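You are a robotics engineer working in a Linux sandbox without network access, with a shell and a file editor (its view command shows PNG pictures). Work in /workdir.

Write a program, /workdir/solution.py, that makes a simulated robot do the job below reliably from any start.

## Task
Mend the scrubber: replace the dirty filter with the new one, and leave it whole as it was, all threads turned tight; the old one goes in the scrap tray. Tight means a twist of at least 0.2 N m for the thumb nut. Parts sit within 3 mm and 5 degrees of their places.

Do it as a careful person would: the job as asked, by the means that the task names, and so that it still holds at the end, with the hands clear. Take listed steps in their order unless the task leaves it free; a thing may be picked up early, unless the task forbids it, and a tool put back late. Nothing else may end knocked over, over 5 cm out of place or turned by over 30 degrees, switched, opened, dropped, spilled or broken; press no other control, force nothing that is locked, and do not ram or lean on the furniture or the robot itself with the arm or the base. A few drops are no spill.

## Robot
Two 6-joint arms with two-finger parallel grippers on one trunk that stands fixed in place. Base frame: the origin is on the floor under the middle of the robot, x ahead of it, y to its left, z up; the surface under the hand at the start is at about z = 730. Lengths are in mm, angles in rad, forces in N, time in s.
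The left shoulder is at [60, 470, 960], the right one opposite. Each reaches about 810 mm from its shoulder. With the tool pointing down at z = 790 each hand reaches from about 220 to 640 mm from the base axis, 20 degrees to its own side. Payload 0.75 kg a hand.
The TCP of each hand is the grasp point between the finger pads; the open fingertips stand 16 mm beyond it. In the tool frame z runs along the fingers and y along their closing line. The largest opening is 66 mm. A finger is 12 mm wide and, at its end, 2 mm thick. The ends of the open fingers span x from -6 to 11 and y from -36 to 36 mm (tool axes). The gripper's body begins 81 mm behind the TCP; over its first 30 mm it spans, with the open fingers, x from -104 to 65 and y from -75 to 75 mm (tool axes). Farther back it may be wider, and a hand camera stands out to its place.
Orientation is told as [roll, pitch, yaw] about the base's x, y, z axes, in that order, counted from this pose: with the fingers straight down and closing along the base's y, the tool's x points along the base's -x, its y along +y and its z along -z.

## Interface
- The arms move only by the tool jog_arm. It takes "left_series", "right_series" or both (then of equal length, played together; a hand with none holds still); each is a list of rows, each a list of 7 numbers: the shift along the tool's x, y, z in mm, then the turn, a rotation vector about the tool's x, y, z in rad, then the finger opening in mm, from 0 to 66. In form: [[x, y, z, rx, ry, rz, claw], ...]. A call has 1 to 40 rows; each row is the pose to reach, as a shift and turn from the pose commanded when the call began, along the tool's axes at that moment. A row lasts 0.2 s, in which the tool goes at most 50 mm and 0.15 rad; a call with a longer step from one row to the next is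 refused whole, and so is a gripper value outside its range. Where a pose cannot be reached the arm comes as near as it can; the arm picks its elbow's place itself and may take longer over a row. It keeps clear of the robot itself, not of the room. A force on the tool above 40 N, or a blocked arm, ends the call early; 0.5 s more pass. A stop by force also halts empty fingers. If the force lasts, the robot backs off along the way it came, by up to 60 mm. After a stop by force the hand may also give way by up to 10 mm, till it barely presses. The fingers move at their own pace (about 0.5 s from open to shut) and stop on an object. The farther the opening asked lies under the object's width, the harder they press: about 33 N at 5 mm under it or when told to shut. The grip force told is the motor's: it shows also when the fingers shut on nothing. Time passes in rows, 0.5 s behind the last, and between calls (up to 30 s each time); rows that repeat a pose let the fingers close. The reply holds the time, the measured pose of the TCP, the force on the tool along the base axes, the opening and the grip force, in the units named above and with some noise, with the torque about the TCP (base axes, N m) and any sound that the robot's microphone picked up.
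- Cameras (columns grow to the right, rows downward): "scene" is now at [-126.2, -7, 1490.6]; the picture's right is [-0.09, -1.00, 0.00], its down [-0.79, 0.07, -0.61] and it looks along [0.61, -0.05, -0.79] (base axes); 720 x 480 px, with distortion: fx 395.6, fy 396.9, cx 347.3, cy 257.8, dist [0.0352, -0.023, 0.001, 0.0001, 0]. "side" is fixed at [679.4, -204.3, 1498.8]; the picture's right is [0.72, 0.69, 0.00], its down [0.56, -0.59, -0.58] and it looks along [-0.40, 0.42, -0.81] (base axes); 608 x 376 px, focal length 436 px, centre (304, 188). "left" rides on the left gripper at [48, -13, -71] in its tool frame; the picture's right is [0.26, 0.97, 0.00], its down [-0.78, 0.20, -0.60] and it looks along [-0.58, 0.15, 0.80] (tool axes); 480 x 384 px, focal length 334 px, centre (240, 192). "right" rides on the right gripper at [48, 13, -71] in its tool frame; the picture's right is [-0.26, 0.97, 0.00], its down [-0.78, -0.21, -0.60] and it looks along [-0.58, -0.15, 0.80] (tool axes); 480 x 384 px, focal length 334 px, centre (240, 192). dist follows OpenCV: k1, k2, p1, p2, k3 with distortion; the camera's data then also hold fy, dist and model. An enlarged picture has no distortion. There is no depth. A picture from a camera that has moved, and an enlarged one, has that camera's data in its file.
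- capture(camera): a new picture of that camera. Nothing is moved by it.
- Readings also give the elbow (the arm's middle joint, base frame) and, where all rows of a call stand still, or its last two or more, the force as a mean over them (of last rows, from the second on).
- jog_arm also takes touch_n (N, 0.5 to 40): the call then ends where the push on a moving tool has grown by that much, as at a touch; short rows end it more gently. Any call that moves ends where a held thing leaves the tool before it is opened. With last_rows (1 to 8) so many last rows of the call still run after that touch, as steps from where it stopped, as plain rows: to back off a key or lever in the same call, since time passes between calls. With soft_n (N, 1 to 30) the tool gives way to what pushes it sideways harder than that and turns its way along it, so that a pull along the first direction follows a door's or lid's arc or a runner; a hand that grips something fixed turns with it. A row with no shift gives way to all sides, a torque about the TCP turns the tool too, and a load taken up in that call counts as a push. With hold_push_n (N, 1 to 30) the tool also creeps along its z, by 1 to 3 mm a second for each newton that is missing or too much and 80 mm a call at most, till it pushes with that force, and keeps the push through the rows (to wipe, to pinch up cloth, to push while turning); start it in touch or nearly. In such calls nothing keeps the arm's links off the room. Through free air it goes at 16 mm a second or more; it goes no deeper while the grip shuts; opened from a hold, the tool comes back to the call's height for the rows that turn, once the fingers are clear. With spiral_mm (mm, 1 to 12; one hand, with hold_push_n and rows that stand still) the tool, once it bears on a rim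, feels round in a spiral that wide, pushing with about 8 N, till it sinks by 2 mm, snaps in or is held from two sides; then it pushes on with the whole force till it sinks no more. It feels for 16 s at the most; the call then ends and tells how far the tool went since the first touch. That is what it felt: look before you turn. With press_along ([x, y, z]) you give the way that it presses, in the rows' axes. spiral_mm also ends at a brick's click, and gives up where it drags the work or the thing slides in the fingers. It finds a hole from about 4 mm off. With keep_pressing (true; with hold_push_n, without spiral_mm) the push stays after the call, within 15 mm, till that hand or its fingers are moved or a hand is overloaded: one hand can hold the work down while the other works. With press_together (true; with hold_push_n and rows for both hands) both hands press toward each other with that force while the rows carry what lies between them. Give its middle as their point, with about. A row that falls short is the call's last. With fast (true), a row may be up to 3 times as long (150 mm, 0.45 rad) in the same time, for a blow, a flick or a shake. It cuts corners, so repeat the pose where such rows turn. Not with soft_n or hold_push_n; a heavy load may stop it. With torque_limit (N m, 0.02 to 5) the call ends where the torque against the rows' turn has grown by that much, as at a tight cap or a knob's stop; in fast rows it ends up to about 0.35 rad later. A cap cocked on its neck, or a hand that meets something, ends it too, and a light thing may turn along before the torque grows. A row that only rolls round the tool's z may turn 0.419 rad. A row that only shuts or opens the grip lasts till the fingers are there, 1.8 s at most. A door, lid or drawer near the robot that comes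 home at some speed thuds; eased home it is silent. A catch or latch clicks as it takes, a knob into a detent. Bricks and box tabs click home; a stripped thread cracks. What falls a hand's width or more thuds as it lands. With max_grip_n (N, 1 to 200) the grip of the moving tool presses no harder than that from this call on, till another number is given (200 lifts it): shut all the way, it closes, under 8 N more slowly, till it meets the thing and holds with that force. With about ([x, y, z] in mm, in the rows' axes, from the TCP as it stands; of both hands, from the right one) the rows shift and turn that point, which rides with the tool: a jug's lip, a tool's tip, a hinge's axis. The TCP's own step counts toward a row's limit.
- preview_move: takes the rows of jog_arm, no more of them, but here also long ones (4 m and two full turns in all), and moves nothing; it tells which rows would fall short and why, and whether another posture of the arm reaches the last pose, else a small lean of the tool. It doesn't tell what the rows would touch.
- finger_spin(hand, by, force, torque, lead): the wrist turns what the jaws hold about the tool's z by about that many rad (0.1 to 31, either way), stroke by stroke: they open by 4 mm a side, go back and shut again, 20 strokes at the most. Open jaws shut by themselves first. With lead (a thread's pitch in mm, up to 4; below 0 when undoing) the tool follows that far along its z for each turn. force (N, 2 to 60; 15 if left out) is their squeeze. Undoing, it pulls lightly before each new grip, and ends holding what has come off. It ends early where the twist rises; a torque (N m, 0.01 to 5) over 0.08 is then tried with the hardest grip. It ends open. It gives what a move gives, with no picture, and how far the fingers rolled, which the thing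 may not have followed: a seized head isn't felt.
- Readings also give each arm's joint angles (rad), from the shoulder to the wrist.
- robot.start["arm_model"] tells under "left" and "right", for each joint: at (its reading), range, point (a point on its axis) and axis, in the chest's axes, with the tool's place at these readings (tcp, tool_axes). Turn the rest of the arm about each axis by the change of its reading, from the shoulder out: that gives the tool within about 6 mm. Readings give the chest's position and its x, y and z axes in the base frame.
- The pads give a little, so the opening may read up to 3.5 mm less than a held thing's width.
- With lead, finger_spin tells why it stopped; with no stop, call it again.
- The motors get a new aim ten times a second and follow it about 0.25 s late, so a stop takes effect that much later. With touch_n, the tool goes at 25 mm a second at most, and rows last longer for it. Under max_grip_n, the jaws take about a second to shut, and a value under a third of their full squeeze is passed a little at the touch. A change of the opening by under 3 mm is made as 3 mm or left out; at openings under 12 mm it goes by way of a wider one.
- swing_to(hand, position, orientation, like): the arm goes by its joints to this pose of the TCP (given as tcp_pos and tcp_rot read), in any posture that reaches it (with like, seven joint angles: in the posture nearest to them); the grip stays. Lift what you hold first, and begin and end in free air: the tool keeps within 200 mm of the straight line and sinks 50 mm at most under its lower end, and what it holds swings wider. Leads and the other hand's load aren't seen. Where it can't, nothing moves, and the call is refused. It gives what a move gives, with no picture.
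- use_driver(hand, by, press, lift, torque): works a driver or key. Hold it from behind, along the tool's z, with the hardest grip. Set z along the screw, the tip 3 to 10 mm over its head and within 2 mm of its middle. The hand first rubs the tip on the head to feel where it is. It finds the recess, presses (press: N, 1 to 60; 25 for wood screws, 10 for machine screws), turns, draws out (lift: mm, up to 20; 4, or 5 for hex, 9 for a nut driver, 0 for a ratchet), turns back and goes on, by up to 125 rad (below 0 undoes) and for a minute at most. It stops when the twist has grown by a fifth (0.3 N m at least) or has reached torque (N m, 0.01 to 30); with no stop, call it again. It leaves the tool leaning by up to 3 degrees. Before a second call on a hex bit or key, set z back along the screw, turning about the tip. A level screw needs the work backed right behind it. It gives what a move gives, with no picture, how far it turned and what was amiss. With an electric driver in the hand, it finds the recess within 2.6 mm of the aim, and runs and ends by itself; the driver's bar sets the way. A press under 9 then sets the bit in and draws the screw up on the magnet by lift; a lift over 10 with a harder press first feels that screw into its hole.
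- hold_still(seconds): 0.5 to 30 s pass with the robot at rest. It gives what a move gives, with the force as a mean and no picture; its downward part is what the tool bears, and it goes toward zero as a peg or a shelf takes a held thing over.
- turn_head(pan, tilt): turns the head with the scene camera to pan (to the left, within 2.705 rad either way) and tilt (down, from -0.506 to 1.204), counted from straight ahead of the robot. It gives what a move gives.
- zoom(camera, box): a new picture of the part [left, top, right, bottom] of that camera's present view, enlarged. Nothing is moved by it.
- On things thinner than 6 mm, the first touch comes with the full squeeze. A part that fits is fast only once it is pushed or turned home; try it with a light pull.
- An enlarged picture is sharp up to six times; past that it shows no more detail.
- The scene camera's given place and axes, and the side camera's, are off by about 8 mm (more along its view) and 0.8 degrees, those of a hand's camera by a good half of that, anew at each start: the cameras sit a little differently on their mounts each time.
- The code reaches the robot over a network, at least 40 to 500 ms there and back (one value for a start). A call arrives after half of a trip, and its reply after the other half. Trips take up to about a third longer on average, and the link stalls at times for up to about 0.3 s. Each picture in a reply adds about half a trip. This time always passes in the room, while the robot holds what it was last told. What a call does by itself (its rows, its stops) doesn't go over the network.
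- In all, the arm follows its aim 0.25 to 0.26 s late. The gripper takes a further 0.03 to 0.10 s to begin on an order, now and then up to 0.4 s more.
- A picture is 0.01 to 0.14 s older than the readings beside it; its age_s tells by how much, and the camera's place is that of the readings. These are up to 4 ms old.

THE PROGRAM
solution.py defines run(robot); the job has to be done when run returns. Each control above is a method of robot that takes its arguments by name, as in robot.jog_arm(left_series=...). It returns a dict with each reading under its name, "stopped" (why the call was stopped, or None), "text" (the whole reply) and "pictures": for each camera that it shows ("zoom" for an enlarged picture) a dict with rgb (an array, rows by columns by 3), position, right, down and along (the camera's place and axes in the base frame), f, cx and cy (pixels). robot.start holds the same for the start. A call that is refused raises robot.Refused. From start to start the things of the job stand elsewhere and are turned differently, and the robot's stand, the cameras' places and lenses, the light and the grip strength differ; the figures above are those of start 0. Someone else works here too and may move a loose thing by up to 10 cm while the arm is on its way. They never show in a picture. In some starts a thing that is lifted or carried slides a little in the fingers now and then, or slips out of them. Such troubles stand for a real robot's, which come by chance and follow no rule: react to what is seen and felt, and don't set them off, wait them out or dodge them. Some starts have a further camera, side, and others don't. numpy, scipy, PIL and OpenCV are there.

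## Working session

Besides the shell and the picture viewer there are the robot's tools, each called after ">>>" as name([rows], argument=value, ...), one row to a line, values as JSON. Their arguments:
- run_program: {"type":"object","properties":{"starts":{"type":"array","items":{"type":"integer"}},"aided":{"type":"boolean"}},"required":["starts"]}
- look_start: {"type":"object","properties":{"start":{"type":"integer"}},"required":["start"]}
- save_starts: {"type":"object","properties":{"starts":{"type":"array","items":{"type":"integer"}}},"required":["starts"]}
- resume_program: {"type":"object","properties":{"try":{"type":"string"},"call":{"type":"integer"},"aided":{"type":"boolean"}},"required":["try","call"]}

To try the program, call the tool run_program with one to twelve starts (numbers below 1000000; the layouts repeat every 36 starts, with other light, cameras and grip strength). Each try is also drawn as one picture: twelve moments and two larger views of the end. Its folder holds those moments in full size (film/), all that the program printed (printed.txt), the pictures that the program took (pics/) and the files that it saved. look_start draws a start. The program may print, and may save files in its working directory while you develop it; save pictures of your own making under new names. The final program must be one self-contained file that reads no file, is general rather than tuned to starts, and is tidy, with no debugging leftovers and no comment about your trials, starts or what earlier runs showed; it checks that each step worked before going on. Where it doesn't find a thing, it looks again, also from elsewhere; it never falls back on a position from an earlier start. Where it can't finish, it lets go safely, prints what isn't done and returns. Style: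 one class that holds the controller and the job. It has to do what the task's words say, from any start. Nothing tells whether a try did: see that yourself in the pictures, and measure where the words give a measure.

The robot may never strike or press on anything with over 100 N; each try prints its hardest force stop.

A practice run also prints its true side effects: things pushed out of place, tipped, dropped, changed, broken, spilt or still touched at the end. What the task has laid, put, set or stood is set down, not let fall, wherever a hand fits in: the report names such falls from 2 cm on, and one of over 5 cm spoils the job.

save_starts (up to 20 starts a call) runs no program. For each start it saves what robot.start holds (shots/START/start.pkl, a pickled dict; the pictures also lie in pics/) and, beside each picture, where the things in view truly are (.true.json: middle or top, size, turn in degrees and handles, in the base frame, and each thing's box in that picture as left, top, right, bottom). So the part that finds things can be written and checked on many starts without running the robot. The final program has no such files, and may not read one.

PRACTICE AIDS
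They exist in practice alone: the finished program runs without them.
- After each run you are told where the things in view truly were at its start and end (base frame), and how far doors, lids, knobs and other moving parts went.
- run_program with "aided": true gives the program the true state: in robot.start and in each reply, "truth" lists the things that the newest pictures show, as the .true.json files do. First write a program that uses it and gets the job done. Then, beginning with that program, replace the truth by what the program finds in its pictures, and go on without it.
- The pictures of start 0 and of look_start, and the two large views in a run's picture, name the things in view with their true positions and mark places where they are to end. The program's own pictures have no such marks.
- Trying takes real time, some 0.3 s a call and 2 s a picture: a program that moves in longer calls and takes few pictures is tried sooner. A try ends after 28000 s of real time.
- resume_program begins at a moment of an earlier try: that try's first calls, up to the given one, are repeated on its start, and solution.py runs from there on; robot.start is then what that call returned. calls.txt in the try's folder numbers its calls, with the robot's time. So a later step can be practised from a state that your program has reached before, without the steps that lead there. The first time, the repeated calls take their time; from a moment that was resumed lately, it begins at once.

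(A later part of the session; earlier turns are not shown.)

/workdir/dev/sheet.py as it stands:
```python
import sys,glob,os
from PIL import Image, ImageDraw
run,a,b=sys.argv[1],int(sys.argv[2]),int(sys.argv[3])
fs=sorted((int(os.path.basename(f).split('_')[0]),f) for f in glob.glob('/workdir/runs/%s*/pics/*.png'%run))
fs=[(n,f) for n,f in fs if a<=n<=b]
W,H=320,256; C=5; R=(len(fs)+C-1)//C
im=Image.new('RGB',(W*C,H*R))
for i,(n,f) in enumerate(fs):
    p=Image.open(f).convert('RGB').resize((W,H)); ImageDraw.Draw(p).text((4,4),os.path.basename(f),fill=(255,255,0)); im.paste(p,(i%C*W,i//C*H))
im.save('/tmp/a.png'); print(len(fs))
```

>>> run_program(starts=[5007,5010,5011,5016,5017,5018,5019,5020,5021,5022,5023,5024], aided=true)

```text
start 5007: the program ran to its end; ended at 1402 s after 919 calls; force stops 0; side effects: none; picture: runs/036_start5007/film.png
truly, at the start (base frame, mm): filter middle [490.0, -89.0, 748.0], turned 74.0 degrees; carbon cartridge middle [430.0, 35.0, 796.0], turned -90.0 degrees; scrubber fan middle [430.0, 35.0, 815.0], turned -90.0 degrees; thumb nut middle [430.0, 71.0, 829.0], turned -90.0 degrees; thumb nut middle [430.0, -1.0, 829.0], turned -90.0 degrees; dirty filter middle [430.0, 35.0, 776.0], turned -90.0 degrees; scrap top [450.0, 200.0, 743.0], turned -90.0 degrees; pump spray bottle middle [340.0, 317.0, 785.0], turned -90.0 degrees; scrap tray middle [450.0, 200.0, 751.0], turned -90.0 degrees; bed adhesive stick middle [340.0, 383.0, 773.0], turned -90.0 degrees; adhesive cap middle [272.0, 315.0, 742.0], turned -90.0 degrees; air scrubber base middle [430.0, 35.0, 785.0], turned -90.0 degrees; spray cap middle [272.0, 375.0, 743.0], turned -90.0 degrees; air scrubber project board middle [495.0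, 35.0, 737.0], turned -90.0 degrees; yellow cloth middle [479.0, 415.0, 756.0], its own corners [[490.0, 419.0, 735.0], [581.0, 361.0, 772.0], [542.0, 378.0, 764.0], [406.0, 457.0, 731.0]], 22% lying open; rag tray middle [510.0, 387.0, 747.0], turned -90.0 degrees
truly, at the end (base frame, mm): filter middle [429.0, 36.0, 776.0], turned -91.0 degrees; carbon cartridge middle [430.0, 36.0, 796.0], turned -91.0 degrees; scrubber fan middle [430.0, 36.0, 815.0], turned -91.0 degrees; thumb nut middle [430.0, 71.0, 829.0], turned -124.0 degrees; thumb nut middle [430.0, -1.0, 829.0], turned 1.0 degrees; dirty filter middle [451.0, 200.0, 752.0], turned 0.0 degrees; scrap top [450.0, 200.0, 743.0], turned -90.0 degrees; pump spray bottle middle [340.0, 317.0, 785.0], turned -90.0 degrees; bed adhesive stick middle [340.0, 383.0, 773.0], turned -90.0 degrees; spray cap middle [272.0, 375.0, 743.0], turned -90.0 degrees; adhesive cap middle [272.0, 315.0, 742.0], turned -90.0 degrees; cleaning caddy middle [375.0, -321.0, 747.0], turned -90.0 degrees; yellow cloth middle [479.0, 415.0, 756.0], its own corners [[490.0, 419.0, 735.0], [581.0, 361.0, 772.0], [542.0, 378.0, 764.0], [406.0, 457.0, 731.0]], 22% lying open; switch lead plug middle [326.0, -547.0, 735.0], turned 180.0 degrees; fan lead plug middle [238.0, -539.0, 735.0], turned 180.0 degrees; motor lead plug middle [438.0, -507.0, 735.0], turned -90.0 degrees
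329 Trying again: the fingers did not close on the cartridge.
390 Trying again: the new filter is no longer where it was.
586 Trying again: the left nut has slid in the fingers.
762 The left nut took a twist of 0.23 N m.
912 The right nut took a twist of 0.24 N m.
919 The scrubber has its new filter, both nuts are tight and the dirty filter lies in the scrap tray.
919 t 1402.2 cpu 57

start 5010: the program ran to its end; ended at 1266 s after 832 calls; force stops 0; side effects: none; picture: runs/036_start5010/film.png
truly, at the start (base frame, mm): filter middle [337.0, -69.0, 748.0], turned 106.0 degrees; carbon cartridge middle [430.0, 35.0, 796.0], turned -90.0 degrees; scrubber fan middle [430.0, 35.0, 815.0], turned -90.0 degrees; thumb nut middle [430.0, 71.0, 829.0], turned -90.0 degrees; thumb nut middle [430.0, -1.0, 829.0], turned -90.0 degrees; dirty filter middle [430.0, 35.0, 776.0], turned -90.0 degrees; scrap top [450.0, 200.0, 743.0], turned -90.0 degrees; air scrubber base middle [430.0, 35.0, 785.0], turned -90.0 degrees; pump spray bottle middle [340.0, 317.0, 785.0], turned -90.0 degrees; scrap tray middle [450.0, 200.0, 751.0], turned -90.0 degrees; air scrubber project board middle [495.0, 35.0, 737.0], turned -90.0 degrees; cleaning caddy middle [375.0, -321.0, 747.0], turned -90.0 degrees; round dusting brush middle [552.0, -265.0, 773.0], turned -90.0 degrees; adhesive cap middle [272.0, 315.0, 742.0], turned -90.0 degrees; bed adhesive stick middle [340.0, 383.0, 773.0], turned -90.0 degrees; spray cap middle [272.0, 375.0, 743.0], turned -90.0 degrees
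truly, at the end (base frame, mm): filter middle [430.0, 35.0, 776.0], turned 89.0 degrees; carbon cartridge middle [431.0, 36.0, 796.0], turned -90.0 degrees; scrubber fan middle [431.0, 36.0, 815.0], turned -90.0 degrees; thumb nut middle [430.0, 71.0, 829.0], turned 59.0 degrees; thumb nut middle [430.0, -1.0, 829.0], turned 52.0 degrees; dirty filter middle [446.0, 200.0, 752.0], turned 0.0 degrees; scrap top [450.0, 200.0, 743.0], turned -90.0 degrees; pump spray bottle middle [340.0, 317.0, 785.0], turned -90.0 degrees; bed adhesive stick middle [340.0, 383.0, 773.0], turned -90.0 degrees; spray cap middle [272.0, 375.0, 743.0], turned -90.0 degrees; adhesive cap middle [272.0, 315.0, 742.0], turned -90.0 degrees; cleaning caddy middle [375.0, -321.0, 747.0], turned -90.0 degrees; yellow cloth middle [479.0, 415.0, 756.0], its own corners [[490.0, 419.0, 735.0], [581.0, 361.0, 772.0], [542.0, 378.0, 764.0], [405.0, 457.0, 731.0]], 22% lying open; fan lead plug middle [238.0, -539.0, 735.0], turned -180.0 degrees; switch lead plug middle [326.0, -547.0, 735.0], turned -180.0 degrees; scrap tray middle [450.0, 200.0, 751.0], turned -90.0 degrees
621 The left nut took a twist of 0.22 N m.
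625 Trying again: the right nut is no longer where it was.
825 The right nut took a twist of 0.24 N m.
832 The scrubber has its new filter, both nuts are tight and the dirty filter lies in the scrap tray.
832 t 1265.9 cpu 67

start 5011: the program ran to its end; ended at 1218 s after 847 calls; force stops 0; side effects: none; picture: runs/036_start5011/film.png
truly, at the start (base frame, mm): filter middle [530.0, -10.0, 748.0], turned 97.0 degrees; carbon cartridge middle [430.0, 35.0, 796.0], turned -90.0 degrees; scrubber fan middle [430.0, 35.0, 815.0], turned -90.0 degrees; thumb nut middle [430.0, 71.0, 829.0], turned -90.0 degrees; thumb nut middle [430.0, -1.0, 829.0], turned -90.0 degrees; dirty filter middle [430.0, 35.0, 776.0], turned -90.0 degrees; scrap top [450.0, 200.0, 743.0], turned -90.0 degrees; pump spray bottle middle [340.0, 317.0, 785.0], turned -90.0 degrees; scrap tray middle [450.0, 200.0, 751.0], turned -90.0 degrees; air scrubber base middle [430.0, 35.0, 785.0], turned -90.0 degrees; bed adhesive stick middle [340.0, 383.0, 773.0], turned -90.0 degrees; cleaning caddy middle [375.0, -321.0, 747.0], turned -90.0 degrees; adhesive cap middle [272.0, 315.0, 742.0], turned -90.0 degrees; round dusting brush middle [552.0, -265.0, 773.0], turned -90.0 degrees; spray cap middle [272.0, 375.0, 743.0], turned -90.0 degrees; air scrubber project board middle [495.0, 35.0, 737.0], turned -90.0 degrees
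truly, at the end (base frame, mm): filter middle [430.0, 35.0, 776.0], turned 90.0 degrees; carbon cartridge middle [431.0, 35.0, 796.0], turned -90.0 degrees; scrubber fan middle [431.0, 35.0, 815.0], turned -91.0 degrees; thumb nut middle [431.0, 71.0, 829.0], turned 49.0 degrees; thumb nut middle [430.0, -1.0, 829.0], turned -3.0 degrees; dirty filter middle [442.0, 202.0, 752.0], turned 1.0 degrees; scrap top [450.0, 200.0, 743.0], turned -90.0 degrees; pump spray bottle middle [340.0, 317.0, 785.0], turned -90.0 degrees; bed adhesive stick middle [340.0, 383.0, 773.0], turned -90.0 degrees; spray cap middle [272.0, 375.0, 743.0], turned -90.0 degrees; adhesive cap middle [272.0, 315.0, 742.0], turned -90.0 degrees; cleaning caddy middle [375.0, -321.0, 747.0], turned -90.0 degrees; yellow cloth middle [479.0, 415.0, 756.0], its own corners [[490.0, 419.0, 735.0], [581.0, 361.0, 772.0], [542.0, 378.0, 764.0], [406.0, 457.0, 731.0]], 22% lying open; switch lead plug middle [326.0, -547.0, 735.0], turned 180.0 degrees; fan lead plug middle [238.0, -539.0, 735.0], turned 180.0 degrees; scrap tray middle [450.0, 200.0, 751.0], turned -90.0 degrees
648 The left nut took a twist of 0.23 N m.
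840 The right nut took a twist of 0.22 N m.
847 The scrubber has its new filter, both nuts are tight and the dirty filter lies in the scrap tray.
847 t 1218.0 cpu 55

start 5016: the program ran to its end; ended at 1153 s after 805 calls; force stops 0; side effects: none; picture: runs/036_start5016/film.png
truly, at the start (base frame, mm): filter middle [327.0, -21.0, 748.0], turned -80.0 degrees; carbon cartridge middle [430.0, 35.0, 796.0], turned -90.0 degrees; scrubber fan middle [430.0, 35.0, 815.0], turned -90.0 degrees; thumb nut middle [430.0, 71.0, 829.0], turned -90.0 degrees; thumb nut middle [430.0, -1.0, 829.0], turned -90.0 degrees; dirty filter middle [430.0, 35.0, 776.0], turned -90.0 degrees; scrap top [450.0, 200.0, 743.0], turned -90.0 degrees; pump spray bottle middle [340.0, 317.0, 785.0], turned -90.0 degrees; air scrubber base middle [430.0, 35.0, 785.0], turned -90.0 degrees; scrap tray middle [450.0, 200.0, 751.0], turned -90.0 degrees; adhesive cap middle [272.0, 315.0, 742.0], turned -90.0 degrees; cleaning caddy middle [375.0, -321.0, 747.0], turned -90.0 degrees; round dusting brush middle [552.0, -265.0, 773.0], turned -90.0 degrees; bed adhesive stick middle [340.0, 383.0, 773.0], turned -90.0 degrees; air scrubber project board middle [495.0, 35.0, 737.0], turned -90.0 degrees; spray cap middle [272.0, 375.0, 743.0], turned -90.0 degrees
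truly, at the end (base frame, mm): filter middle [429.0, 36.0, 776.0], turned -91.0 degrees; carbon cartridge middle [430.0, 34.0, 796.0], turned -90.0 degrees; scrubber fan middle [430.0, 34.0, 815.0], turned -91.0 degrees; thumb nut middle [430.0, 71.0, 829.0], turned 53.0 degrees; thumb nut middle [430.0, -1.0, 829.0], turned 1.0 degrees; dirty filter middle [450.0, 199.0, 752.0], turned -1.0 degrees; scrap top [450.0, 200.0, 743.0], turned -90.0 degrees; pump spray bottle middle [340.0, 317.0, 785.0], turned -90.0 degrees; bed adhesive stick middle [340.0, 383.0, 773.0], turned -90.0 degrees; spray cap middle [272.0, 375.0, 743.0], turned -90.0 degrees; adhesive cap middle [272.0, 315.0, 742.0], turned -90.0 degrees; cleaning caddy middle [375.0, -321.0, 747.0], turned -90.0 degrees; yellow cloth middle [479.0, 415.0, 756.0], its own corners [[490.0, 419.0, 735.0], [581.0, 361.0, 772.0], [542.0, 378.0, 764.0], [406.0, 457.0, 731.0]], 22% lying open; fan lead plug middle [238.0, -539.0, 735.0], turned 180.0 degrees; switch lead plug middle [326.0, -547.0, 735.0], turned 180.0 degrees; motor lead plug middle [282.0, -563.0, 735.0], turned 180.0 degrees
401 Trying again: the cartridge is no longer where it was.
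620 The left nut took a twist of 0.21 N m.
798 The right nut took a twist of 0.24 N m.
805 The scrubber has its new filter, both nuts are tight and the dirty filter lies in the scrap tray.
805 t 1153.3 cpu 103

start 5017: the program ran to its end; ended at 1442 s after 974 calls; force stops 0; side effects: none; picture: runs/036_start5017/film.png
truly, at the start (base frame, mm): filter middle [372.0, -93.0, 748.0], turned 30.0 degrees; carbon cartridge middle [430.0, 85.0, 796.0], turned -90.0 degrees; scrubber fan middle [430.0, 85.0, 815.0], turned -90.0 degrees; thumb nut middle [430.0, 121.0, 829.0], turned -90.0 degrees; thumb nut middle [430.0, 49.0, 829.0], turned -90.0 degrees; dirty filter middle [430.0, 85.0, 776.0], turned -90.0 degrees; scrap top [450.0, 250.0, 743.0], turned -90.0 degrees; pump spray bottle middle [340.0, 367.0, 785.0], turned -90.0 degrees; scrap tray middle [450.0, 250.0, 751.0], turned -90.0 degrees; air scrubber base middle [430.0, 85.0, 785.0], turned -90.0 degrees; adhesive cap middle [272.0, 365.0, 742.0], turned -90.0 degrees; bed adhesive stick middle [340.0, 433.0, 773.0], turned -90.0 degrees; spray cap middle [272.0, 425.0, 743.0], turned -90.0 degrees; air scrubber project board middle [495.0, 85.0, 737.0], turned -90.0 degrees; cleaning caddy middle [375.0, -271.0, 747.0], turned -90.0 degrees; round dusting brush middle [552.0, -215.0, 773.0], turned -90.0 degrees
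truly, at the end (base frame, mm): filter middle [431.0, 86.0, 776.0], turned -91.0 degrees; carbon cartridge middle [431.0, 86.0, 796.0], turned -91.0 degrees; scrubber fan middle [431.0, 86.0, 815.0], turned -90.0 degrees; thumb nut middle [431.0, 121.0, 829.0], turned -127.0 degrees; thumb nut middle [430.0, 49.0, 829.0], turned 5.0 degrees; dirty filter middle [453.0, 250.0, 752.0], turned -1.0 degrees; scrap top [450.0, 250.0, 743.0], turned -90.0 degrees; pump spray bottle middle [340.0, 367.0, 785.0], turned -90.0 degrees; bed adhesive stick middle [340.0, 433.0, 773.0], turned -90.0 degrees; adhesive cap middle [272.0, 365.0, 742.0], turned -90.0 degrees; spray cap middle [272.0, 425.0, 743.0], turned -90.0 degrees; cleaning caddy middle [375.0, -271.0, 747.0], turned -90.0 degrees; switch lead plug middle [326.0, -497.0, 735.0], turned 180.0 degrees; fan lead plug middle [238.0, -489.0, 735.0], turned 180.0 degrees; motor lead plug middle [282.0, -513.0, 735.0], turned 180.0 degrees; scrap tray middle [450.0, 250.0, 751.0], turned -90.0 degrees
297 Trying again: the fan slipped out of the hand.
579 Trying again: the left nut slipped out of the hand.
787 The left nut took a twist of 0.24 N m.
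967 The right nut took a twist of 0.23 N m.
974 The scrubber has its new filter, both nuts are tight and the dirty filter lies in the scrap tray.
974 t 1442.0 cpu 87

start 5018: the program ran to its end; ended at 1872 s after 1045 calls; force stops 0; side effects: none; picture: runs/036_start5018/film.png
truly, at the start (base frame, mm): filter middle [392.0, -82.0, 748.0], turned 4.0 degrees; carbon cartridge middle [430.0, 35.0, 796.0], turned -90.0 degrees; scrubber fan middle [430.0, 35.0, 815.0], turned -90.0 degrees; thumb nut middle [430.0, 71.0, 829.0], turned -90.0 degrees; thumb nut middle [430.0, -1.0, 829.0], turned -90.0 degrees; dirty filter middle [430.0, 35.0, 776.0], turned -90.0 degrees; scrap top [450.0, 200.0, 743.0], turned -90.0 degrees; air scrubber base middle [430.0, 35.0, 785.0], turned -90.0 degrees; pump spray bottle middle [340.0, 317.0, 785.0], turned -90.0 degrees; scrap tray middle [450.0, 200.0, 751.0], turned -90.0 degrees; adhesive cap middle [272.0, 315.0, 742.0], turned -90.0 degrees; air scrubber project board middle [495.0, 35.0, 737.0], turned -90.0 degrees; bed adhesive stick middle [340.0, 383.0, 773.0], turned -90.0 degrees; round dusting brush middle [552.0, -265.0, 773.0], turned -90.0 degrees; spray cap middle [272.0, 375.0, 743.0], turned -90.0 degrees; cleaning caddy middle [375.0, -321.0, 747.0], turned -90.0 degrees
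truly, at the end (base frame, mm): filter middle [431.0, 35.0, 776.0], turned -90.0 degrees; carbon cartridge middle [430.0, 35.0, 796.0], turned -90.0 degrees; scrubber fan middle [431.0, 35.0, 815.0], turned -90.0 degrees; thumb nut middle [431.0, 71.0, 829.0], turned 3.0 degrees; thumb nut middle [430.0, -1.0, 829.0], turned -94.0 degrees; dirty filter middle [445.0, 198.0, 752.0], turned 0.0 degrees; scrap top [450.0, 200.0, 743.0], turned -90.0 degrees; pump spray bottle middle [340.0, 317.0, 785.0], turned -90.0 degrees; bed adhesive stick middle [340.0, 383.0, 773.0], turned -90.0 degrees; spray cap middle [272.0, 375.0, 743.0], turned -90.0 degrees; adhesive cap middle [272.0, 315.0, 742.0], turned -90.0 degrees; cleaning caddy middle [375.0, -321.0, 747.0], turned -90.0 degrees; yellow cloth middle [479.0, 415.0, 756.0], its own corners [[490.0, 419.0, 735.0], [581.0, 361.0, 772.0], [542.0, 378.0, 764.0], [406.0, 457.0, 731.0]], 22% lying open; switch lead plug middle [326.0, -547.0, 735.0], turned 180.0 degrees; fan lead plug middle [238.0, -539.0, 735.0], turned 180.0 degrees; scrap tray middle [450.0, 200.0, 751.0], turned -90.0 degrees
737 The left nut took a twist of 0.22 N m.
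945 Trying again: the scrubber has shifted.
1038 The right nut took a twist of 0.27 N m.
1045 The scrubber has its new filter, both nuts are tight and the dirty filter lies in the scrap tray.
1045 t 1871.5 cpu 86

start 5019: the program ran to its end; ended at 1158 s after 642 calls; force stops 0; side effects: none; picture: runs/036_start5019/film.png
truly, at the start (base frame, mm): filter middle [381.0, -143.0, 748.0], turned -178.0 degrees; carbon cartridge middle [430.0, 35.0, 796.0], turned -90.0 degrees; scrubber fan middle [430.0, 35.0, 815.0], turned -90.0 degrees; thumb nut middle [430.0, 71.0, 829.0], turned -90.0 degrees; thumb nut middle [430.0, -1.0, 829.0], turned -90.0 degrees; dirty filter middle [430.0, 35.0, 776.0], turned -90.0 degrees; scrap top [450.0, 200.0, 743.0], turned -90.0 degrees; pump spray bottle middle [340.0, 317.0, 785.0], turned -90.0 degrees; scrap tray middle [450.0, 200.0, 751.0], turned -90.0 degrees; bed adhesive stick middle [340.0, 383.0, 773.0], turned -90.0 degrees; adhesive cap middle [272.0, 315.0, 742.0], turned -90.0 degrees; air scrubber base middle [430.0, 35.0, 785.0], turned -90.0 degrees; spray cap middle [272.0, 375.0, 743.0], turned -90.0 degrees; cleaning caddy middle [375.0, -321.0, 747.0], turned -90.0 degrees; air scrubber project board middle [495.0, 35.0, 737.0], turned -90.0 degrees; yellow cloth middle [479.0, 415.0, 756.0], its own corners [[490.0, 419.0, 735.0], [581.0, 361.0, 772.0], [542.0, 378.0, 764.0], [405.0, 457.0, 731.0]], 22% lying open
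truly, at the end (base frame, mm): filter middle [430.0, 34.0, 776.0], turned 90.0 degrees; carbon cartridge middle [430.0, 34.0, 796.0], turned -90.0 degrees; scrubber fan middle [429.0, 34.0, 815.0], turned -90.0 degrees; thumb nut middle [436.0, 71.0, 835.0], turned 63.0 degrees; thumb nut middle [339.0, 63.0, 745.0], turned -6.0 degrees; dirty filter middle [447.0, 198.0, 752.0], turned -1.0 degrees; scrap top [450.0, 200.0, 743.0], turned -90.0 degrees; pump spray bottle middle [340.0, 317.0, 785.0], turned -90.0 degrees; bed adhesive stick middle [340.0, 383.0, 773.0], turned -90.0 degrees; spray cap middle [272.0, 375.0, 743.0], turned -90.0 degrees; adhesive cap middle [272.0, 315.0, 742.0], turned -90.0 degrees; cleaning caddy middle [375.0, -321.0, 747.0], turned -90.0 degrees; yellow cloth middle [479.0, 415.0, 756.0], its own corners [[490.0, 419.0, 735.0], [581.0, 361.0, 772.0], [542.0, 378.0, 764.0], [405.0, 457.0, 731.0]], 22% lying open; switch lead plug middle [326.0, -547.0, 735.0], turned -180.0 degrees; fan lead plug middle [238.0, -539.0, 735.0], turned -180.0 degrees; motor lead plug middle [438.0, -507.0, 735.0], turned -90.0 degrees
480 Trying again: the left nut is no longer where it was.
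571 Trying again: the left nut is not seen on its stud.
580 Trying again: the left nut is not on its stud.
639 Traceback (most recent call last):
  File "solution.py", line 1619, in run
    self.attempt(step)
    ~~~~~~~~~~~~^^^^^^
  File "solution.py", line 1597, in attempt
    return step()
  File "solution.py", line 1718, in wrapped_step
    return step()
  File "solution.py", line 1578, in <lambda>
    ('tighten the left nut', lambda: self.fasten(left, -STUD)),
                                     ~~~~~~~~~~~^^^^^^^^^^^^^
  File "solution.py", line 1548, in fasten
    self.start_nut(self.take_to_fit(nut), x)
                   ~~~~~~~~~~~~~~~~^^^^^
  File "solution.py", line 1538, in take_to_fit
    arm = self.take(thing)
  File "solution.py", line 1530, in take
    self.search(thing)
    ~~~~~~~~~~~^^^^^^^
  File "solution.py", line 1040, in search
    raise RuntimeError(f'the {thing.name} was not found')
RuntimeError: the left nut was not found

642 Stopped because the left nut was not found. Not done: tighten the left nut; tighten the right nut; check the work.
642 t 1157.7 cpu 90

start 5020: the program ran to its end; ended at 1259 s after 777 calls; force stops 0; side effects: none; picture: runs/036_start5020/film.png
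truly, at the start (base frame, mm): filter middle [417.0, -63.0, 748.0], turned 132.0 degrees; carbon cartridge middle [480.0, 85.0, 796.0], turned -90.0 degrees; scrubber fan middle [480.0, 85.0, 815.0], turned -90.0 degrees; thumb nut middle [480.0, 121.0, 829.0], turned -90.0 degrees; thumb nut middle [480.0, 49.0, 829.0], turned -90.0 degrees; dirty filter middle [480.0, 85.0, 776.0], turned -90.0 degrees; scrap top [500.0, 250.0, 743.0], turned -90.0 degrees; air scrubber base middle [480.0, 85.0, 785.0], turned -90.0 degrees; cleaning caddy middle [425.0, -271.0, 747.0], turned -90.0 degrees; air scrubber project board middle [545.0, 85.0, 737.0], turned -90.0 degrees; round dusting brush middle [602.0, -215.0, 773.0], turned -90.0 degrees; pump spray bottle middle [390.0, 367.0, 785.0], turned -90.0 degrees; adhesive cap middle [322.0, 365.0, 742.0], turned -90.0 degrees; scrap tray middle [500.0, 250.0, 751.0], turned -90.0 degrees; bed adhesive stick middle [390.0, 433.0, 773.0], turned -90.0 degrees; scrubber leaflet middle [724.0, 85.0, 872.0], turned -90.0 degrees
truly, at the end (base frame, mm): filter middle [480.0, 85.0, 776.0], turned -91.0 degrees; carbon cartridge middle [480.0, 85.0, 796.0], turned -91.0 degrees; scrubber fan middle [480.0, 84.0, 815.0], turned -91.0 degrees; thumb nut middle [481.0, 120.0, 829.0], turned 52.0 degrees; thumb nut middle [480.0, 48.0, 829.0], turned 9.0 degrees; dirty filter middle [492.0, 247.0, 752.0], turned 0.0 degrees; scrap top [500.0, 250.0, 743.0], turned -90.0 degrees; pump spray bottle middle [390.0, 367.0, 785.0], turned -90.0 degrees; adhesive cap middle [322.0, 365.0, 742.0], turned -90.0 degrees; bed adhesive stick middle [390.0, 433.0, 773.0], turned -90.0 degrees; spray cap middle [322.0, 425.0, 743.0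], turned -90.0 degrees; fan lead plug middle [288.0, -489.0, 735.0], turned 180.0 degrees; motor lead plug middle [332.0, -513.0, 735.0], turned 180.0 degrees; switch lead plug middle [376.0, -497.0, 735.0], turned 180.0 degrees; cleaning caddy middle [425.0, -271.0, 747.0], turned -90.0 degrees; motor lead plug middle [488.0, -457.0, 735.0], turned -90.0 degrees
612 The left nut took a twist of 0.26 N m.
770 The right nut took a twist of 0.23 N m.
777 The scrubber has its new filter, both nuts are tight and the dirty filter lies in the scrap tray.
777 t 1258.6 cpu 67

start 5021: the program ran to its end; ended at 1280 s after 865 calls; force stops 0; side effects: none; picture: runs/036_start5021/film.png
truly, at the start (base frame, mm): filter middle [493.0, -94.0, 748.0], turned -71.0 degrees; carbon cartridge middle [430.0, 85.0, 796.0], turned -90.0 degrees; scrubber fan middle [430.0, 85.0, 815.0], turned -90.0 degrees; thumb nut middle [430.0, 121.0, 829.0], turned -90.0 degrees; thumb nut middle [430.0, 49.0, 829.0], turned -90.0 degrees; dirty filter middle [430.0, 85.0, 776.0], turned -90.0 degrees; scrap top [450.0, 250.0, 743.0], turned -90.0 degrees; pump spray bottle middle [340.0, 367.0, 785.0], turned -90.0 degrees; scrap tray middle [450.0, 250.0, 751.0], turned -90.0 degrees; air scrubber base middle [430.0, 85.0, 785.0], turned -90.0 degrees; cleaning caddy middle [375.0, -271.0, 747.0], turned -90.0 degrees; round dusting brush middle [552.0, -215.0, 773.0], turned -90.0 degrees; adhesive cap middle [272.0, 365.0, 742.0], turned -90.0 degrees; bed adhesive stick middle [340.0, 433.0, 773.0], turned -90.0 degrees; air scrubber project board middle [495.0, 85.0, 737.0], turned -90.0 degrees; spray cap middle [272.0, 425.0, 743.0], turned -90.0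 degrees
truly, at the end (base frame, mm): filter middle [430.0, 85.0, 776.0], turned 90.0 degrees; carbon cartridge middle [429.0, 86.0, 796.0], turned -90.0 degrees; scrubber fan middle [429.0, 86.0, 815.0], turned -91.0 degrees; thumb nut middle [430.0, 121.0, 829.0], turned 52.0 degrees; thumb nut middle [430.0, 49.0, 829.0], turned 12.0 degrees; dirty filter middle [448.0, 250.0, 752.0], turned 0.0 degrees; scrap top [450.0, 250.0, 743.0], turned -90.0 degrees; pump spray bottle middle [340.0, 367.0, 785.0], turned -90.0 degrees; bed adhesive stick middle [340.0, 433.0, 773.0], turned -90.0 degrees; adhesive cap middle [272.0, 365.0, 742.0], turned -90.0 degrees; spray cap middle [272.0, 425.0, 743.0], turned -90.0 degrees; cleaning caddy middle [375.0, -271.0, 747.0], turned -90.0 degrees; switch lead plug middle [326.0, -497.0, 735.0], turned 180.0 degrees; fan lead plug middle [238.0, -489.0, 735.0], turned 180.0 degrees; motor lead plug middle [282.0, -513.0, 735.0], turned 180.0 degrees; scrap tray middle [450.0, 250.0, 751.0], turned -90.0 degrees
690 The left nut took a twist of 0.27 N m.
858 The right nut took a twist of 0.24 N m.
865 The scrubber has its new filter, both nuts are tight and the dirty filter lies in the scrap tray.
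865 t 1279.4 cpu 92

start 5022: the program ran to its end; ended at 1275 s after 850 calls; force stops 0; side effects: none; picture: runs/036_start5022/film.png
truly, at the start (base frame, mm): filter middle [453.0, -93.0, 748.0], turned -17.0 degrees; carbon cartridge middle [380.0, 35.0, 796.0], turned -90.0 degrees; scrubber fan middle [380.0, 35.0, 815.0], turned -90.0 degrees; thumb nut middle [380.0, 71.0, 829.0], turned -90.0 degrees; thumb nut middle [380.0, -1.0, 829.0], turned -90.0 degrees; dirty filter middle [380.0, 35.0, 776.0], turned -90.0 degrees; scrap top [400.0, 200.0, 743.0], turned -90.0 degrees; scrap tray middle [400.0, 200.0, 751.0], turned -90.0 degrees; pump spray bottle middle [290.0, 317.0, 785.0], turned -90.0 degrees; bed adhesive stick middle [290.0, 383.0, 773.0], turned -90.0 degrees; yellow cloth middle [429.0, 415.0, 756.0], its own corners [[440.0, 419.0, 735.0], [531.0, 361.0, 772.0], [492.0, 378.0, 764.0], [356.0, 457.0, 731.0]], 22% lying open; air scrubber base middle [380.0, 35.0, 785.0], turned -90.0 degrees; rag tray middle [460.0, 387.0, 747.0], turned -90.0 degrees; adhesive cap middle [222.0, 315.0, 742.0], turned -90.0 degrees; air scrubber project board middle [445.0, 35.0, 737.0], turned -90.0 degrees; scrubber leaflet middle [624.0, 35.0, 872.0], turned -90.0 degrees
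truly, at the end (base frame, mm): filter middle [379.0, 35.0, 776.0], turned -91.0 degrees; carbon cartridge middle [380.0, 34.0, 796.0], turned -91.0 degrees; scrubber fan middle [380.0, 34.0, 815.0], turned -91.0 degrees; thumb nut middle [380.0, 70.0, 829.0], turned 5.0 degrees; thumb nut middle [380.0, -1.0, 829.0], turned 1.0 degrees; dirty filter middle [398.0, 198.0, 752.0], turned 0.0 degrees; scrap top [400.0, 200.0, 743.0], turned -90.0 degrees; pump spray bottle middle [290.0, 317.0, 785.0], turned -90.0 degrees; bed adhesive stick middle [290.0, 383.0, 773.0], turned -90.0 degrees; spray cap middle [222.0, 375.0, 743.0], turned -90.0 degrees; adhesive cap middle [222.0, 315.0, 742.0], turned -90.0 degrees; cleaning caddy middle [325.0, -321.0, 747.0], turned -90.0 degrees; yellow cloth middle [429.0, 415.0, 756.0], its own corners [[440.0, 419.0, 735.0], [531.0, 361.0, 772.0], [492.0, 378.0, 764.0], [356.0, 457.0, 731.0]], 22% lying open; rag tray middle [460.0, 387.0, 747.0], turned -90.0 degrees; motor lead plug middle [388.0, -507.0, 735.0], turned -90.0 degrees; scrap tray middle [400.0, 200.0, 751.0], turned -90.0 degrees
397 Trying again: the new filter slipped out of the hand.
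673 The left nut took a twist of 0.25 N m.
843 The right nut took a twist of 0.22 N m.
850 The scrubber has its new filter, both nuts are tight and the dirty filter lies in the scrap tray.
850 t 1274.4 cpu 54

start 5023: the program ran to its end; ended at 1111 s after 792 calls; force stops 0; side effects: none; picture: runs/036_start5023/film.png
truly, at the start (base frame, mm): filter middle [482.0, -151.0, 748.0], turned 82.0 degrees; carbon cartridge middle [430.0, 35.0, 796.0], turned -90.0 degrees; scrubber fan middle [430.0, 35.0, 815.0], turned -90.0 degrees; thumb nut middle [430.0, 71.0, 829.0], turned -90.0 degrees; thumb nut middle [430.0, -1.0, 829.0], turned -90.0 degrees; dirty filter middle [430.0, 35.0, 776.0], turned -90.0 degrees; scrap top [450.0, 200.0, 743.0], turned -90.0 degrees; scrap tray middle [450.0, 200.0, 751.0], turned -90.0 degrees; pump spray bottle middle [340.0, 317.0, 785.0], turned -90.0 degrees; round dusting brush middle [552.0, -265.0, 773.0], turned -90.0 degrees; cleaning caddy middle [375.0, -321.0, 747.0], turned -90.0 degrees; air scrubber base middle [430.0, 35.0, 785.0], turned -90.0 degrees; adhesive cap middle [272.0, 315.0, 742.0], turned -90.0 degrees; bed adhesive stick middle [340.0, 383.0, 773.0], turned -90.0 degrees; air scrubber project board middle [495.0, 35.0, 737.0], turned -90.0 degrees; spray cap middle [272.0, 375.0, 743.0], turned -90.0 degrees
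truly, at the end (base frame, mm): filter middle [429.0, 35.0, 776.0], turned -91.0 degrees; carbon cartridge middle [429.0, 34.0, 796.0], turned -91.0 degrees; scrubber fan middle [429.0, 35.0, 815.0], turned -91.0 degrees; thumb nut middle [430.0, 71.0, 829.0], turned 52.0 degrees; thumb nut middle [430.0, -1.0, 829.0], turned 4.0 degrees; dirty filter middle [445.0, 199.0, 752.0], turned -1.0 degrees; scrap top [450.0, 200.0, 743.0], turned -90.0 degrees; pump spray bottle middle [340.0, 317.0, 785.0], turned -90.0 degrees; bed adhesive stick middle [340.0, 383.0, 773.0], turned -90.0 degrees; spray cap middle [272.0, 375.0, 743.0], turned -90.0 degrees; adhesive cap middle [272.0, 315.0, 742.0], turned -90.0 degrees; cleaning caddy middle [375.0, -321.0, 747.0], turned -90.0 degrees; yellow cloth middle [479.0, 415.0, 756.0], its own corners [[490.0, 419.0, 735.0], [581.0, 361.0, 772.0], [542.0, 378.0, 764.0], [406.0, 457.0, 731.0]], 22% lying open; switch lead plug middle [326.0, -547.0, 735.0], turned 180.0 degrees; fan lead plug middle [238.0, -539.0, 735.0], turned 180.0 degrees; scrap tray middle [450.0, 200.0, 751.0], turned -90.0 degrees
348 Trying again: the new filter is no longer where it was.
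612 The left nut took a twist of 0.24 N m.
785 The right nut took a twist of 0.23 N m.
792 The scrubber has its new filter, both nuts are tight and the dirty filter lies in the scrap tray.
792 t 1110.6 cpu 81

start 5024: the program ran to its end; ended at 1484 s after 930 calls; force stops 0; side effects: none; picture: runs/036_start5024/film.png
truly, at the start (base frame, mm): filter middle [338.0, -129.0, 748.0], turned -15.0 degrees; carbon cartridge middle [430.0, 35.0, 796.0], turned -90.0 degrees; scrubber fan middle [430.0, 35.0, 815.0], turned -90.0 degrees; thumb nut middle [430.0, 71.0, 829.0], turned -90.0 degrees; thumb nut middle [430.0, -1.0, 829.0], turned -90.0 degrees; dirty filter middle [430.0, 35.0, 776.0], turned -90.0 degrees; scrap top [450.0, 200.0, 743.0], turned -90.0 degrees; air scrubber base middle [430.0, 35.0, 785.0], turned -90.0 degrees; cleaning caddy middle [375.0, -321.0, 747.0], turned -90.0 degrees; pump spray bottle middle [340.0, 317.0, 785.0], turned -90.0 degrees; round dusting brush middle [552.0, -265.0, 773.0], turned -90.0 degrees; adhesive cap middle [272.0, 315.0, 742.0], turned -90.0 degrees; scrap tray middle [450.0, 200.0, 751.0], turned -90.0 degrees; air scrubber project board middle [495.0, 35.0, 737.0], turned -90.0 degrees; bed adhesive stick middle [340.0, 383.0, 773.0], turned -90.0 degrees; spray cap middle [272.0, 375.0, 743.0], turned -90.0 degrees
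truly, at the end (base frame, mm): filter middle [430.0, 34.0, 776.0], turned -91.0 degrees; carbon cartridge middle [430.0, 35.0, 796.0], turned -91.0 degrees; scrubber fan middle [430.0, 35.0, 815.0], turned -91.0 degrees; thumb nut middle [430.0, 71.0, 829.0], turned 36.0 degrees; thumb nut middle [430.0, -1.0, 829.0], turned -97.0 degrees; dirty filter middle [447.0, 198.0, 752.0], turned 0.0 degrees; scrap top [450.0, 200.0, 743.0], turned -90.0 degrees; pump spray bottle middle [340.0, 317.0, 785.0], turned -90.0 degrees; bed adhesive stick middle [340.0, 383.0, 773.0], turned -90.0 degrees; spray cap middle [272.0, 375.0, 743.0], turned -90.0 degrees; adhesive cap middle [272.0, 315.0, 742.0], turned -90.0 degrees; cleaning caddy middle [375.0, -321.0, 747.0], turned -90.0 degrees; yellow cloth middle [479.0, 415.0, 756.0], its own corners [[490.0, 419.0, 735.0], [581.0, 361.0, 772.0], [542.0, 378.0, 764.0], [406.0, 457.0, 731.0]], 22% lying open; switch lead plug middle [326.0, -547.0, 735.0], turned 180.0 degrees; rag tray middle [510.0, 387.0, 747.0], turned -90.0 degrees; fan lead plug middle [238.0, -539.0, 735.0], turned 180.0 degrees
529 Trying again: the left nut has slid in the fingers.
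696 The left nut took a twist of 0.27 N m.
725 Trying again: the scrubber has shifted.
923 The right nut took a twist of 0.26 N m.
930 The scrubber has its new filter, both nuts are tight and the dirty filter lies in the scrap tray.
930 t 1484.1 cpu 120
```

```bash
cd /workdir/dev; cat tr.sh; ./tr.sh 036_start5019 505 600 210
```

```text
#!/bin/bash
# tr.sh run from to : trace lines between call numbers
awk -v a=$2 -v b=$3 '{ if ($1 ~ /^[0-9]+$/) c=$1; if (c>=a && c<=b) print }' /workdir/runs/$1*/trace.txt | sed 's/  */ /g; s/\[ /[/g; s/ \]/]/g' | cut -c1-${4:-170}
505 t859 settle 3 True [-0.4 1.3 -1.3 -0.2 -0.1 0.1]
506 t859 hold left nut True #149 0.58 [-0. 0. 0. 0.2 0.5 0.] [-2.4 -0.4 0.1 0.4 1.3 -0.]
506 t859 sight left True #150 0.78 [0.1 -0.2 -0.5 -0.3 0.2 0.1] s1 [429. 34.2 739.8] -89.7 [6 3 -11 -17 16 10] [-35. 0.4 21.6]
507 t861 TRUE nut 429,72,850,47,1
508 t862 TRUE nut 428,73,844,47,1
508 t862 settle 2 True [-0.2 -1.3 2.3 -0.2 -0.4 -0.2]
510 t865 TRUE nut 428,71,842,47,1
511 t866 TRUE nut 426,73,842,47,1
513 t869 TRUE nut 428,73,843,47,1
514 t870 settle 5 True [-0.2 -0.5 0.5 -0.1 0. 0.]
515 t873 TRUE nut 429,72,836,47,0
515 t873 dab [-2.2 1.5 2.7 0.5 0.5 0.1] [2.9, -3.0, 7.6] h 5.3
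516 t873 hold left nut True #151 0.54 [0.3 0.2 -0.1 0.2 -0.6 -0.] [-2. -0.3 0. 0.7 0.6 -0.]
516 t873 sight left True #152 0.72 [-1.5 -0.4 -0.4 -0.1 0.2 0.] s2 [429. 34.7 740.1] -89.7 [6 3 -13 -17 17 9] [-36.4 -0.3 5.5]
517 t875 TRUE nut 429,72,841,47,0
518 t876 TRUE nut 430,71,847,47,1
518 t876 lift 2 3.6
519 t878 TRUE nut 431,71,843,47,1
519 t878 settle 1 True [0.4 0.2 0.3 0.8 0.6 -0.2]
521 t880 TRUE nut 433,71,848,47,2
522 t882 TRUE nut 433,71,850,47,2
522 t882 settle 2 True [-0.3 -0.4 1. 0.6 0.6 -0.1]
523 t884 TRUE nut 430,71,835,46,0
523 t884 dab [0.4 0.9 0.3 0.7 0.8 0.2] [-4.8, 4.8, 7.6] h 7.7
524 t884 hold left nut True #153 0.44 [-0. -0.1 -0. -0.1 -0.1 -0.] [-3.6 -0.8 2.5 0.6 0.5 -0.]
524 t884 sight left True #154 0.77 [-0.4 -0.4 -0.3 -0.2 -0.4 -0.2] s3 [428.9 35.2 740.1] -89.8 [6 3 -14 -17 17 9] [-34. 0. 8.]
525 t886 TRUE cart 430,36,796,-90,0; nut 430,71,835,48,0
525 t886 roll J7 2.724 gap 24.6 32.9 F [-5.5, 5.9, 5.6] M -0.2 [428.4 72.6 847.4]
526 t888 TRUE nut 432,70,842,49,1
526 t888 lift 1 -1.3
527 t891 TRUE nut 431,71,851,-14,1
528 t892 TRUE nut 432,73,850,-14,1
529 t894 TRUE nut 432,73,846,-14,0
529 t894 settle 3 True [-0.7 -1.1 0.8 -0.1 -0.1 -0.1]
530 t895 TRUE nut 433,72,848,-14,1
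531 t896 TRUE nut 430,73,848,-15,0
533 t899 TRUE nut 430,71,848,-14,1
537 t905 settle 7 True [0.1 0.5 -1.7 -0.1 -0. 0.]
538 t907 TRUE nut 430,74,838,-14,1
538 t907 dab [-0.2 -0.7 1.6 -0.1 -0.4 0.] [-0.9, 1.7, 9.4] h 6.4
539 t907 hold left nut True #155 0.44 [2.3 0.6 0. -0.2 -1. 0.] [-1.3 -0.2 2.5 0.3 -0.5 -0.]
539 t907 sight left True #156 0.82 [0.4 0.9 0. 0.2 -0.4 -0.1] s2 [429.3 35.3 740.] -89.9 [6 3 -14 -17 18 9] [-38.7 0.5 6.4]
540 t911 TRUE nut 435,74,838,95,1
540 t911 roll J7 -2.732 gap 24.4 33.0 F [-1.2, 2.5, 7.6] M 0.05 [432.7 75. 849.7]
541 t911 hold left nut True #157 0.56 [0.1 0.1 -0. -0.1 -0.2 0.] [-1.2 -0.1 2.5 0.2 -0.7 -0.]
541 t911 sight left True #158 0.76 [0.7 -0.2 -0.1 -0. -0.2 0.] s1 [429.3 35.1 740.] -89.9 [6 3 -14 -17 18 10] [-39.8 4.6 6.5]
542 t915 TRUE nut 430,71,836,-8,0
542 t915 roll J7 2.699 gap 24.6 32.8 F [0.3, -2.2, 4.3] M -0.34 [428.7 74.2 845.1]
543 t917 TRUE nut 432,73,838,-7,0
544 t918 TRUE nut 434,72,847,-6,1
544 t918 lift 2 3.8
545 t921 TRUE nut 431,68,854,-68,2
546 t923 TRUE nut 430,67,849,-69,1
546 t923 settle 2 True [-0.6 0.9 0.7 -0.1 -0.1 0.2]
549 t926 TRUE nut 430,70,848,-69,1
553 t932 settle 6 True [-0.1 0.2 -3.3 -0.2 -0.1 -0.1]
554 t935 TRUE nut 426,72,838,-69,1
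554 t935 dab [2.2 -2.1 3.8 -1. -0.9 -0.] [-3.7, 4.5, 1.9] h 4.2
555 t935 hold left nut True #159 0.45 [0.9 -0.1 0. -0.2 -3.5 0.] [-0.3 -0.1 2.5 0.1 -4.2 -0.]
555 t935 sight left True #160 0.78 [-0.2 0.3 0.3 -0.3 -0.1 0.2] s2 [429.6 35.2 740.] -89.7 [7 3 -14 -18 18 10] [-38.9 -2.1 4.]
556 t937 TRUE nut 428,69,838,-6,1
556 t937 roll J7 2.740 gap 24.6 32.6 F [-1.8, 1.1, 1.1] M 0.02 [426.1 72.5 847.2]
557 t938 TRUE nut 429,71,842,-6,0
558 t940 TRUE nut 429,69,849,-6,1
558 t940 lift 2 3.3
559 t943 TRUE nut 428,68,849,-68,2
559 t943 settle 1 True [0.7 -0.7 0.9 -0.2 -0. -0.3]
561 t945 settle 1 True [0.3 0. 1.5 -0. 0.1 -0.3]
562 t948 TRUE nut 427,68,838,-69,2
562 t948 dab [0.4 0.5 4.1 0.1 0.1 0.1] [-1.6, 1.5, 11.0] h 3.9
563 t948 TRUE cart 430,34,796,-90,0
563 t948 hold left nut True #161 0.44 [-0.4 0.6 0. -0.1 0.9 0.] [-0.7 0.5 2.4 -0.1 -3.3 -0.]
563 t948 sight left True #162 0.74 [1.5 -0.6 -0. 0.1 -0. 0.1] s4 [429.3 34.5 740.] -89.7 [6 3 -14 -18 18 9] [-36. -1.2 3.9]
565 t952 TRUE nut 433,69,838,40,1
565 t952 roll J7 -2.738 gap 24.6 33.0 F [-0.8, -1.0, 6.1] M -0.01 [429.6 70.9 847.1]
566 t952 hold left nut True #163 0.47 [0.1 -0.2 0. -0.3 -0.2 0.] [-0.6 0.3 2.5 -0.4 -3.5 -0.1]
566 t952 sight left True #164 0.77 [-0.3 0.2 0.1 0.3 0.5 -0.1] s6 [429.2 34.2 740.] -89.7 [6 3 -14 -16 18 9] [-36. 0.8 3.7]
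568 t956 TRUE nut 436,71,835,63,58
569 t957 lift 1 -0.5
571 t961 sight left True #166 0.54 [0.6 0.1 0.1 0.3 -0.2 -0.2] s2 [429. 34.1 740.1] -89.8 [6 3 -14 -16 19 9] 
571 t961 rise None exp 5.30 #167 0.17 [-0.3 0.3 0.7 -0.1 0.1 -0.]
>>> Trying again: the left nut is not seen on its stud.
573 t968 move [429.8 70. 901.8] [0.8 -0.6 -1.4 0.1 0. 0.1] [-1.6, 0.5, -3.4]
575 t974 sight left True #169 0.66 [0.4 0.1 -0.3 0.6 0.5 0.3] s13 [428.4 33.5 740.1] -89.6 [5 3 -14 -13 19 9] 
575 t974 ===== 9 tighten the left nut
577 t981 sight left True #170 0.56 [0.3 -0.8 0.1 -0.4 -0.4 -0.3] s2 [428.3 33.6 740.1] -89.7 [5 3 -13 -14 19 10] 
578 t984 settle 1 True [-1.5 -0.3 -2.9 0.1 0. -0.2]
579 t984 sight left True #171 0.53 [-0.2 0.7 0.1 0.2 -0. -0.2] s1 [428.5 33.8 740.] -89.8 [5 3 -13 -14 19 10] 
580 t984 sight left True #172 0.54 [0.1 0. 0. 0.1 -0.2 -0.] s0 [428.4 33.9 740.] -89.9 [5 3 -13 -13 19 10] 
580 t984 rise None exp 5.30 #173 0.18 [-0.2 -0.2 -0.4 0. -0.1 -0.]
>>> Trying again: the left nut is not on its stud.
582 t991 move [427.4 73. 902.8] [1.7 -2.2 2.9 -0.4 -0.4 -0.] [-1.0, 0.5, -2.3]
584 t997 sight left True #175 0.71 [-0.1 -0.3 0. 0.4 0.5 0.5] s9 [427.9 33.6 739.9] -89.5 [5 3 -13 -12 19 9] 
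584 t997 ===== 9 tighten the left nut
586 t1000 spots left nut 0.11 [407.6 9.7 824.] y-90 t0.0; 0.10 [432.7 70.6 824.1] y-90 t0.0; 0.08 [435.2 9.8 823.9] y-90 t0.0
588 t1004 spots left nut 0.12 [432.5 64.1 823.6] y-90 t0.0; 0.02 [399.4 -2. 823.9] y-90 t0.0
590 t1010 spots left nut 0.06 [435.1 69.1 823.6] y-90 t0.0; 0.04 [442.4 10.3 824.] y-90 t0.0
590 t1010 search_fan False None 5.3 [428.3 69.9 830.5] y-90 t0.0
593 t1039 spots left nut 
593 t1039 spots left nut 
595 t1044 spots left nut 
597 t1048 spots left nut 
599 t1055 spots left nut 
```

```bash
cd /workdir/dev; python sheet.py 036_start5019 530 640
```

```text
24
```

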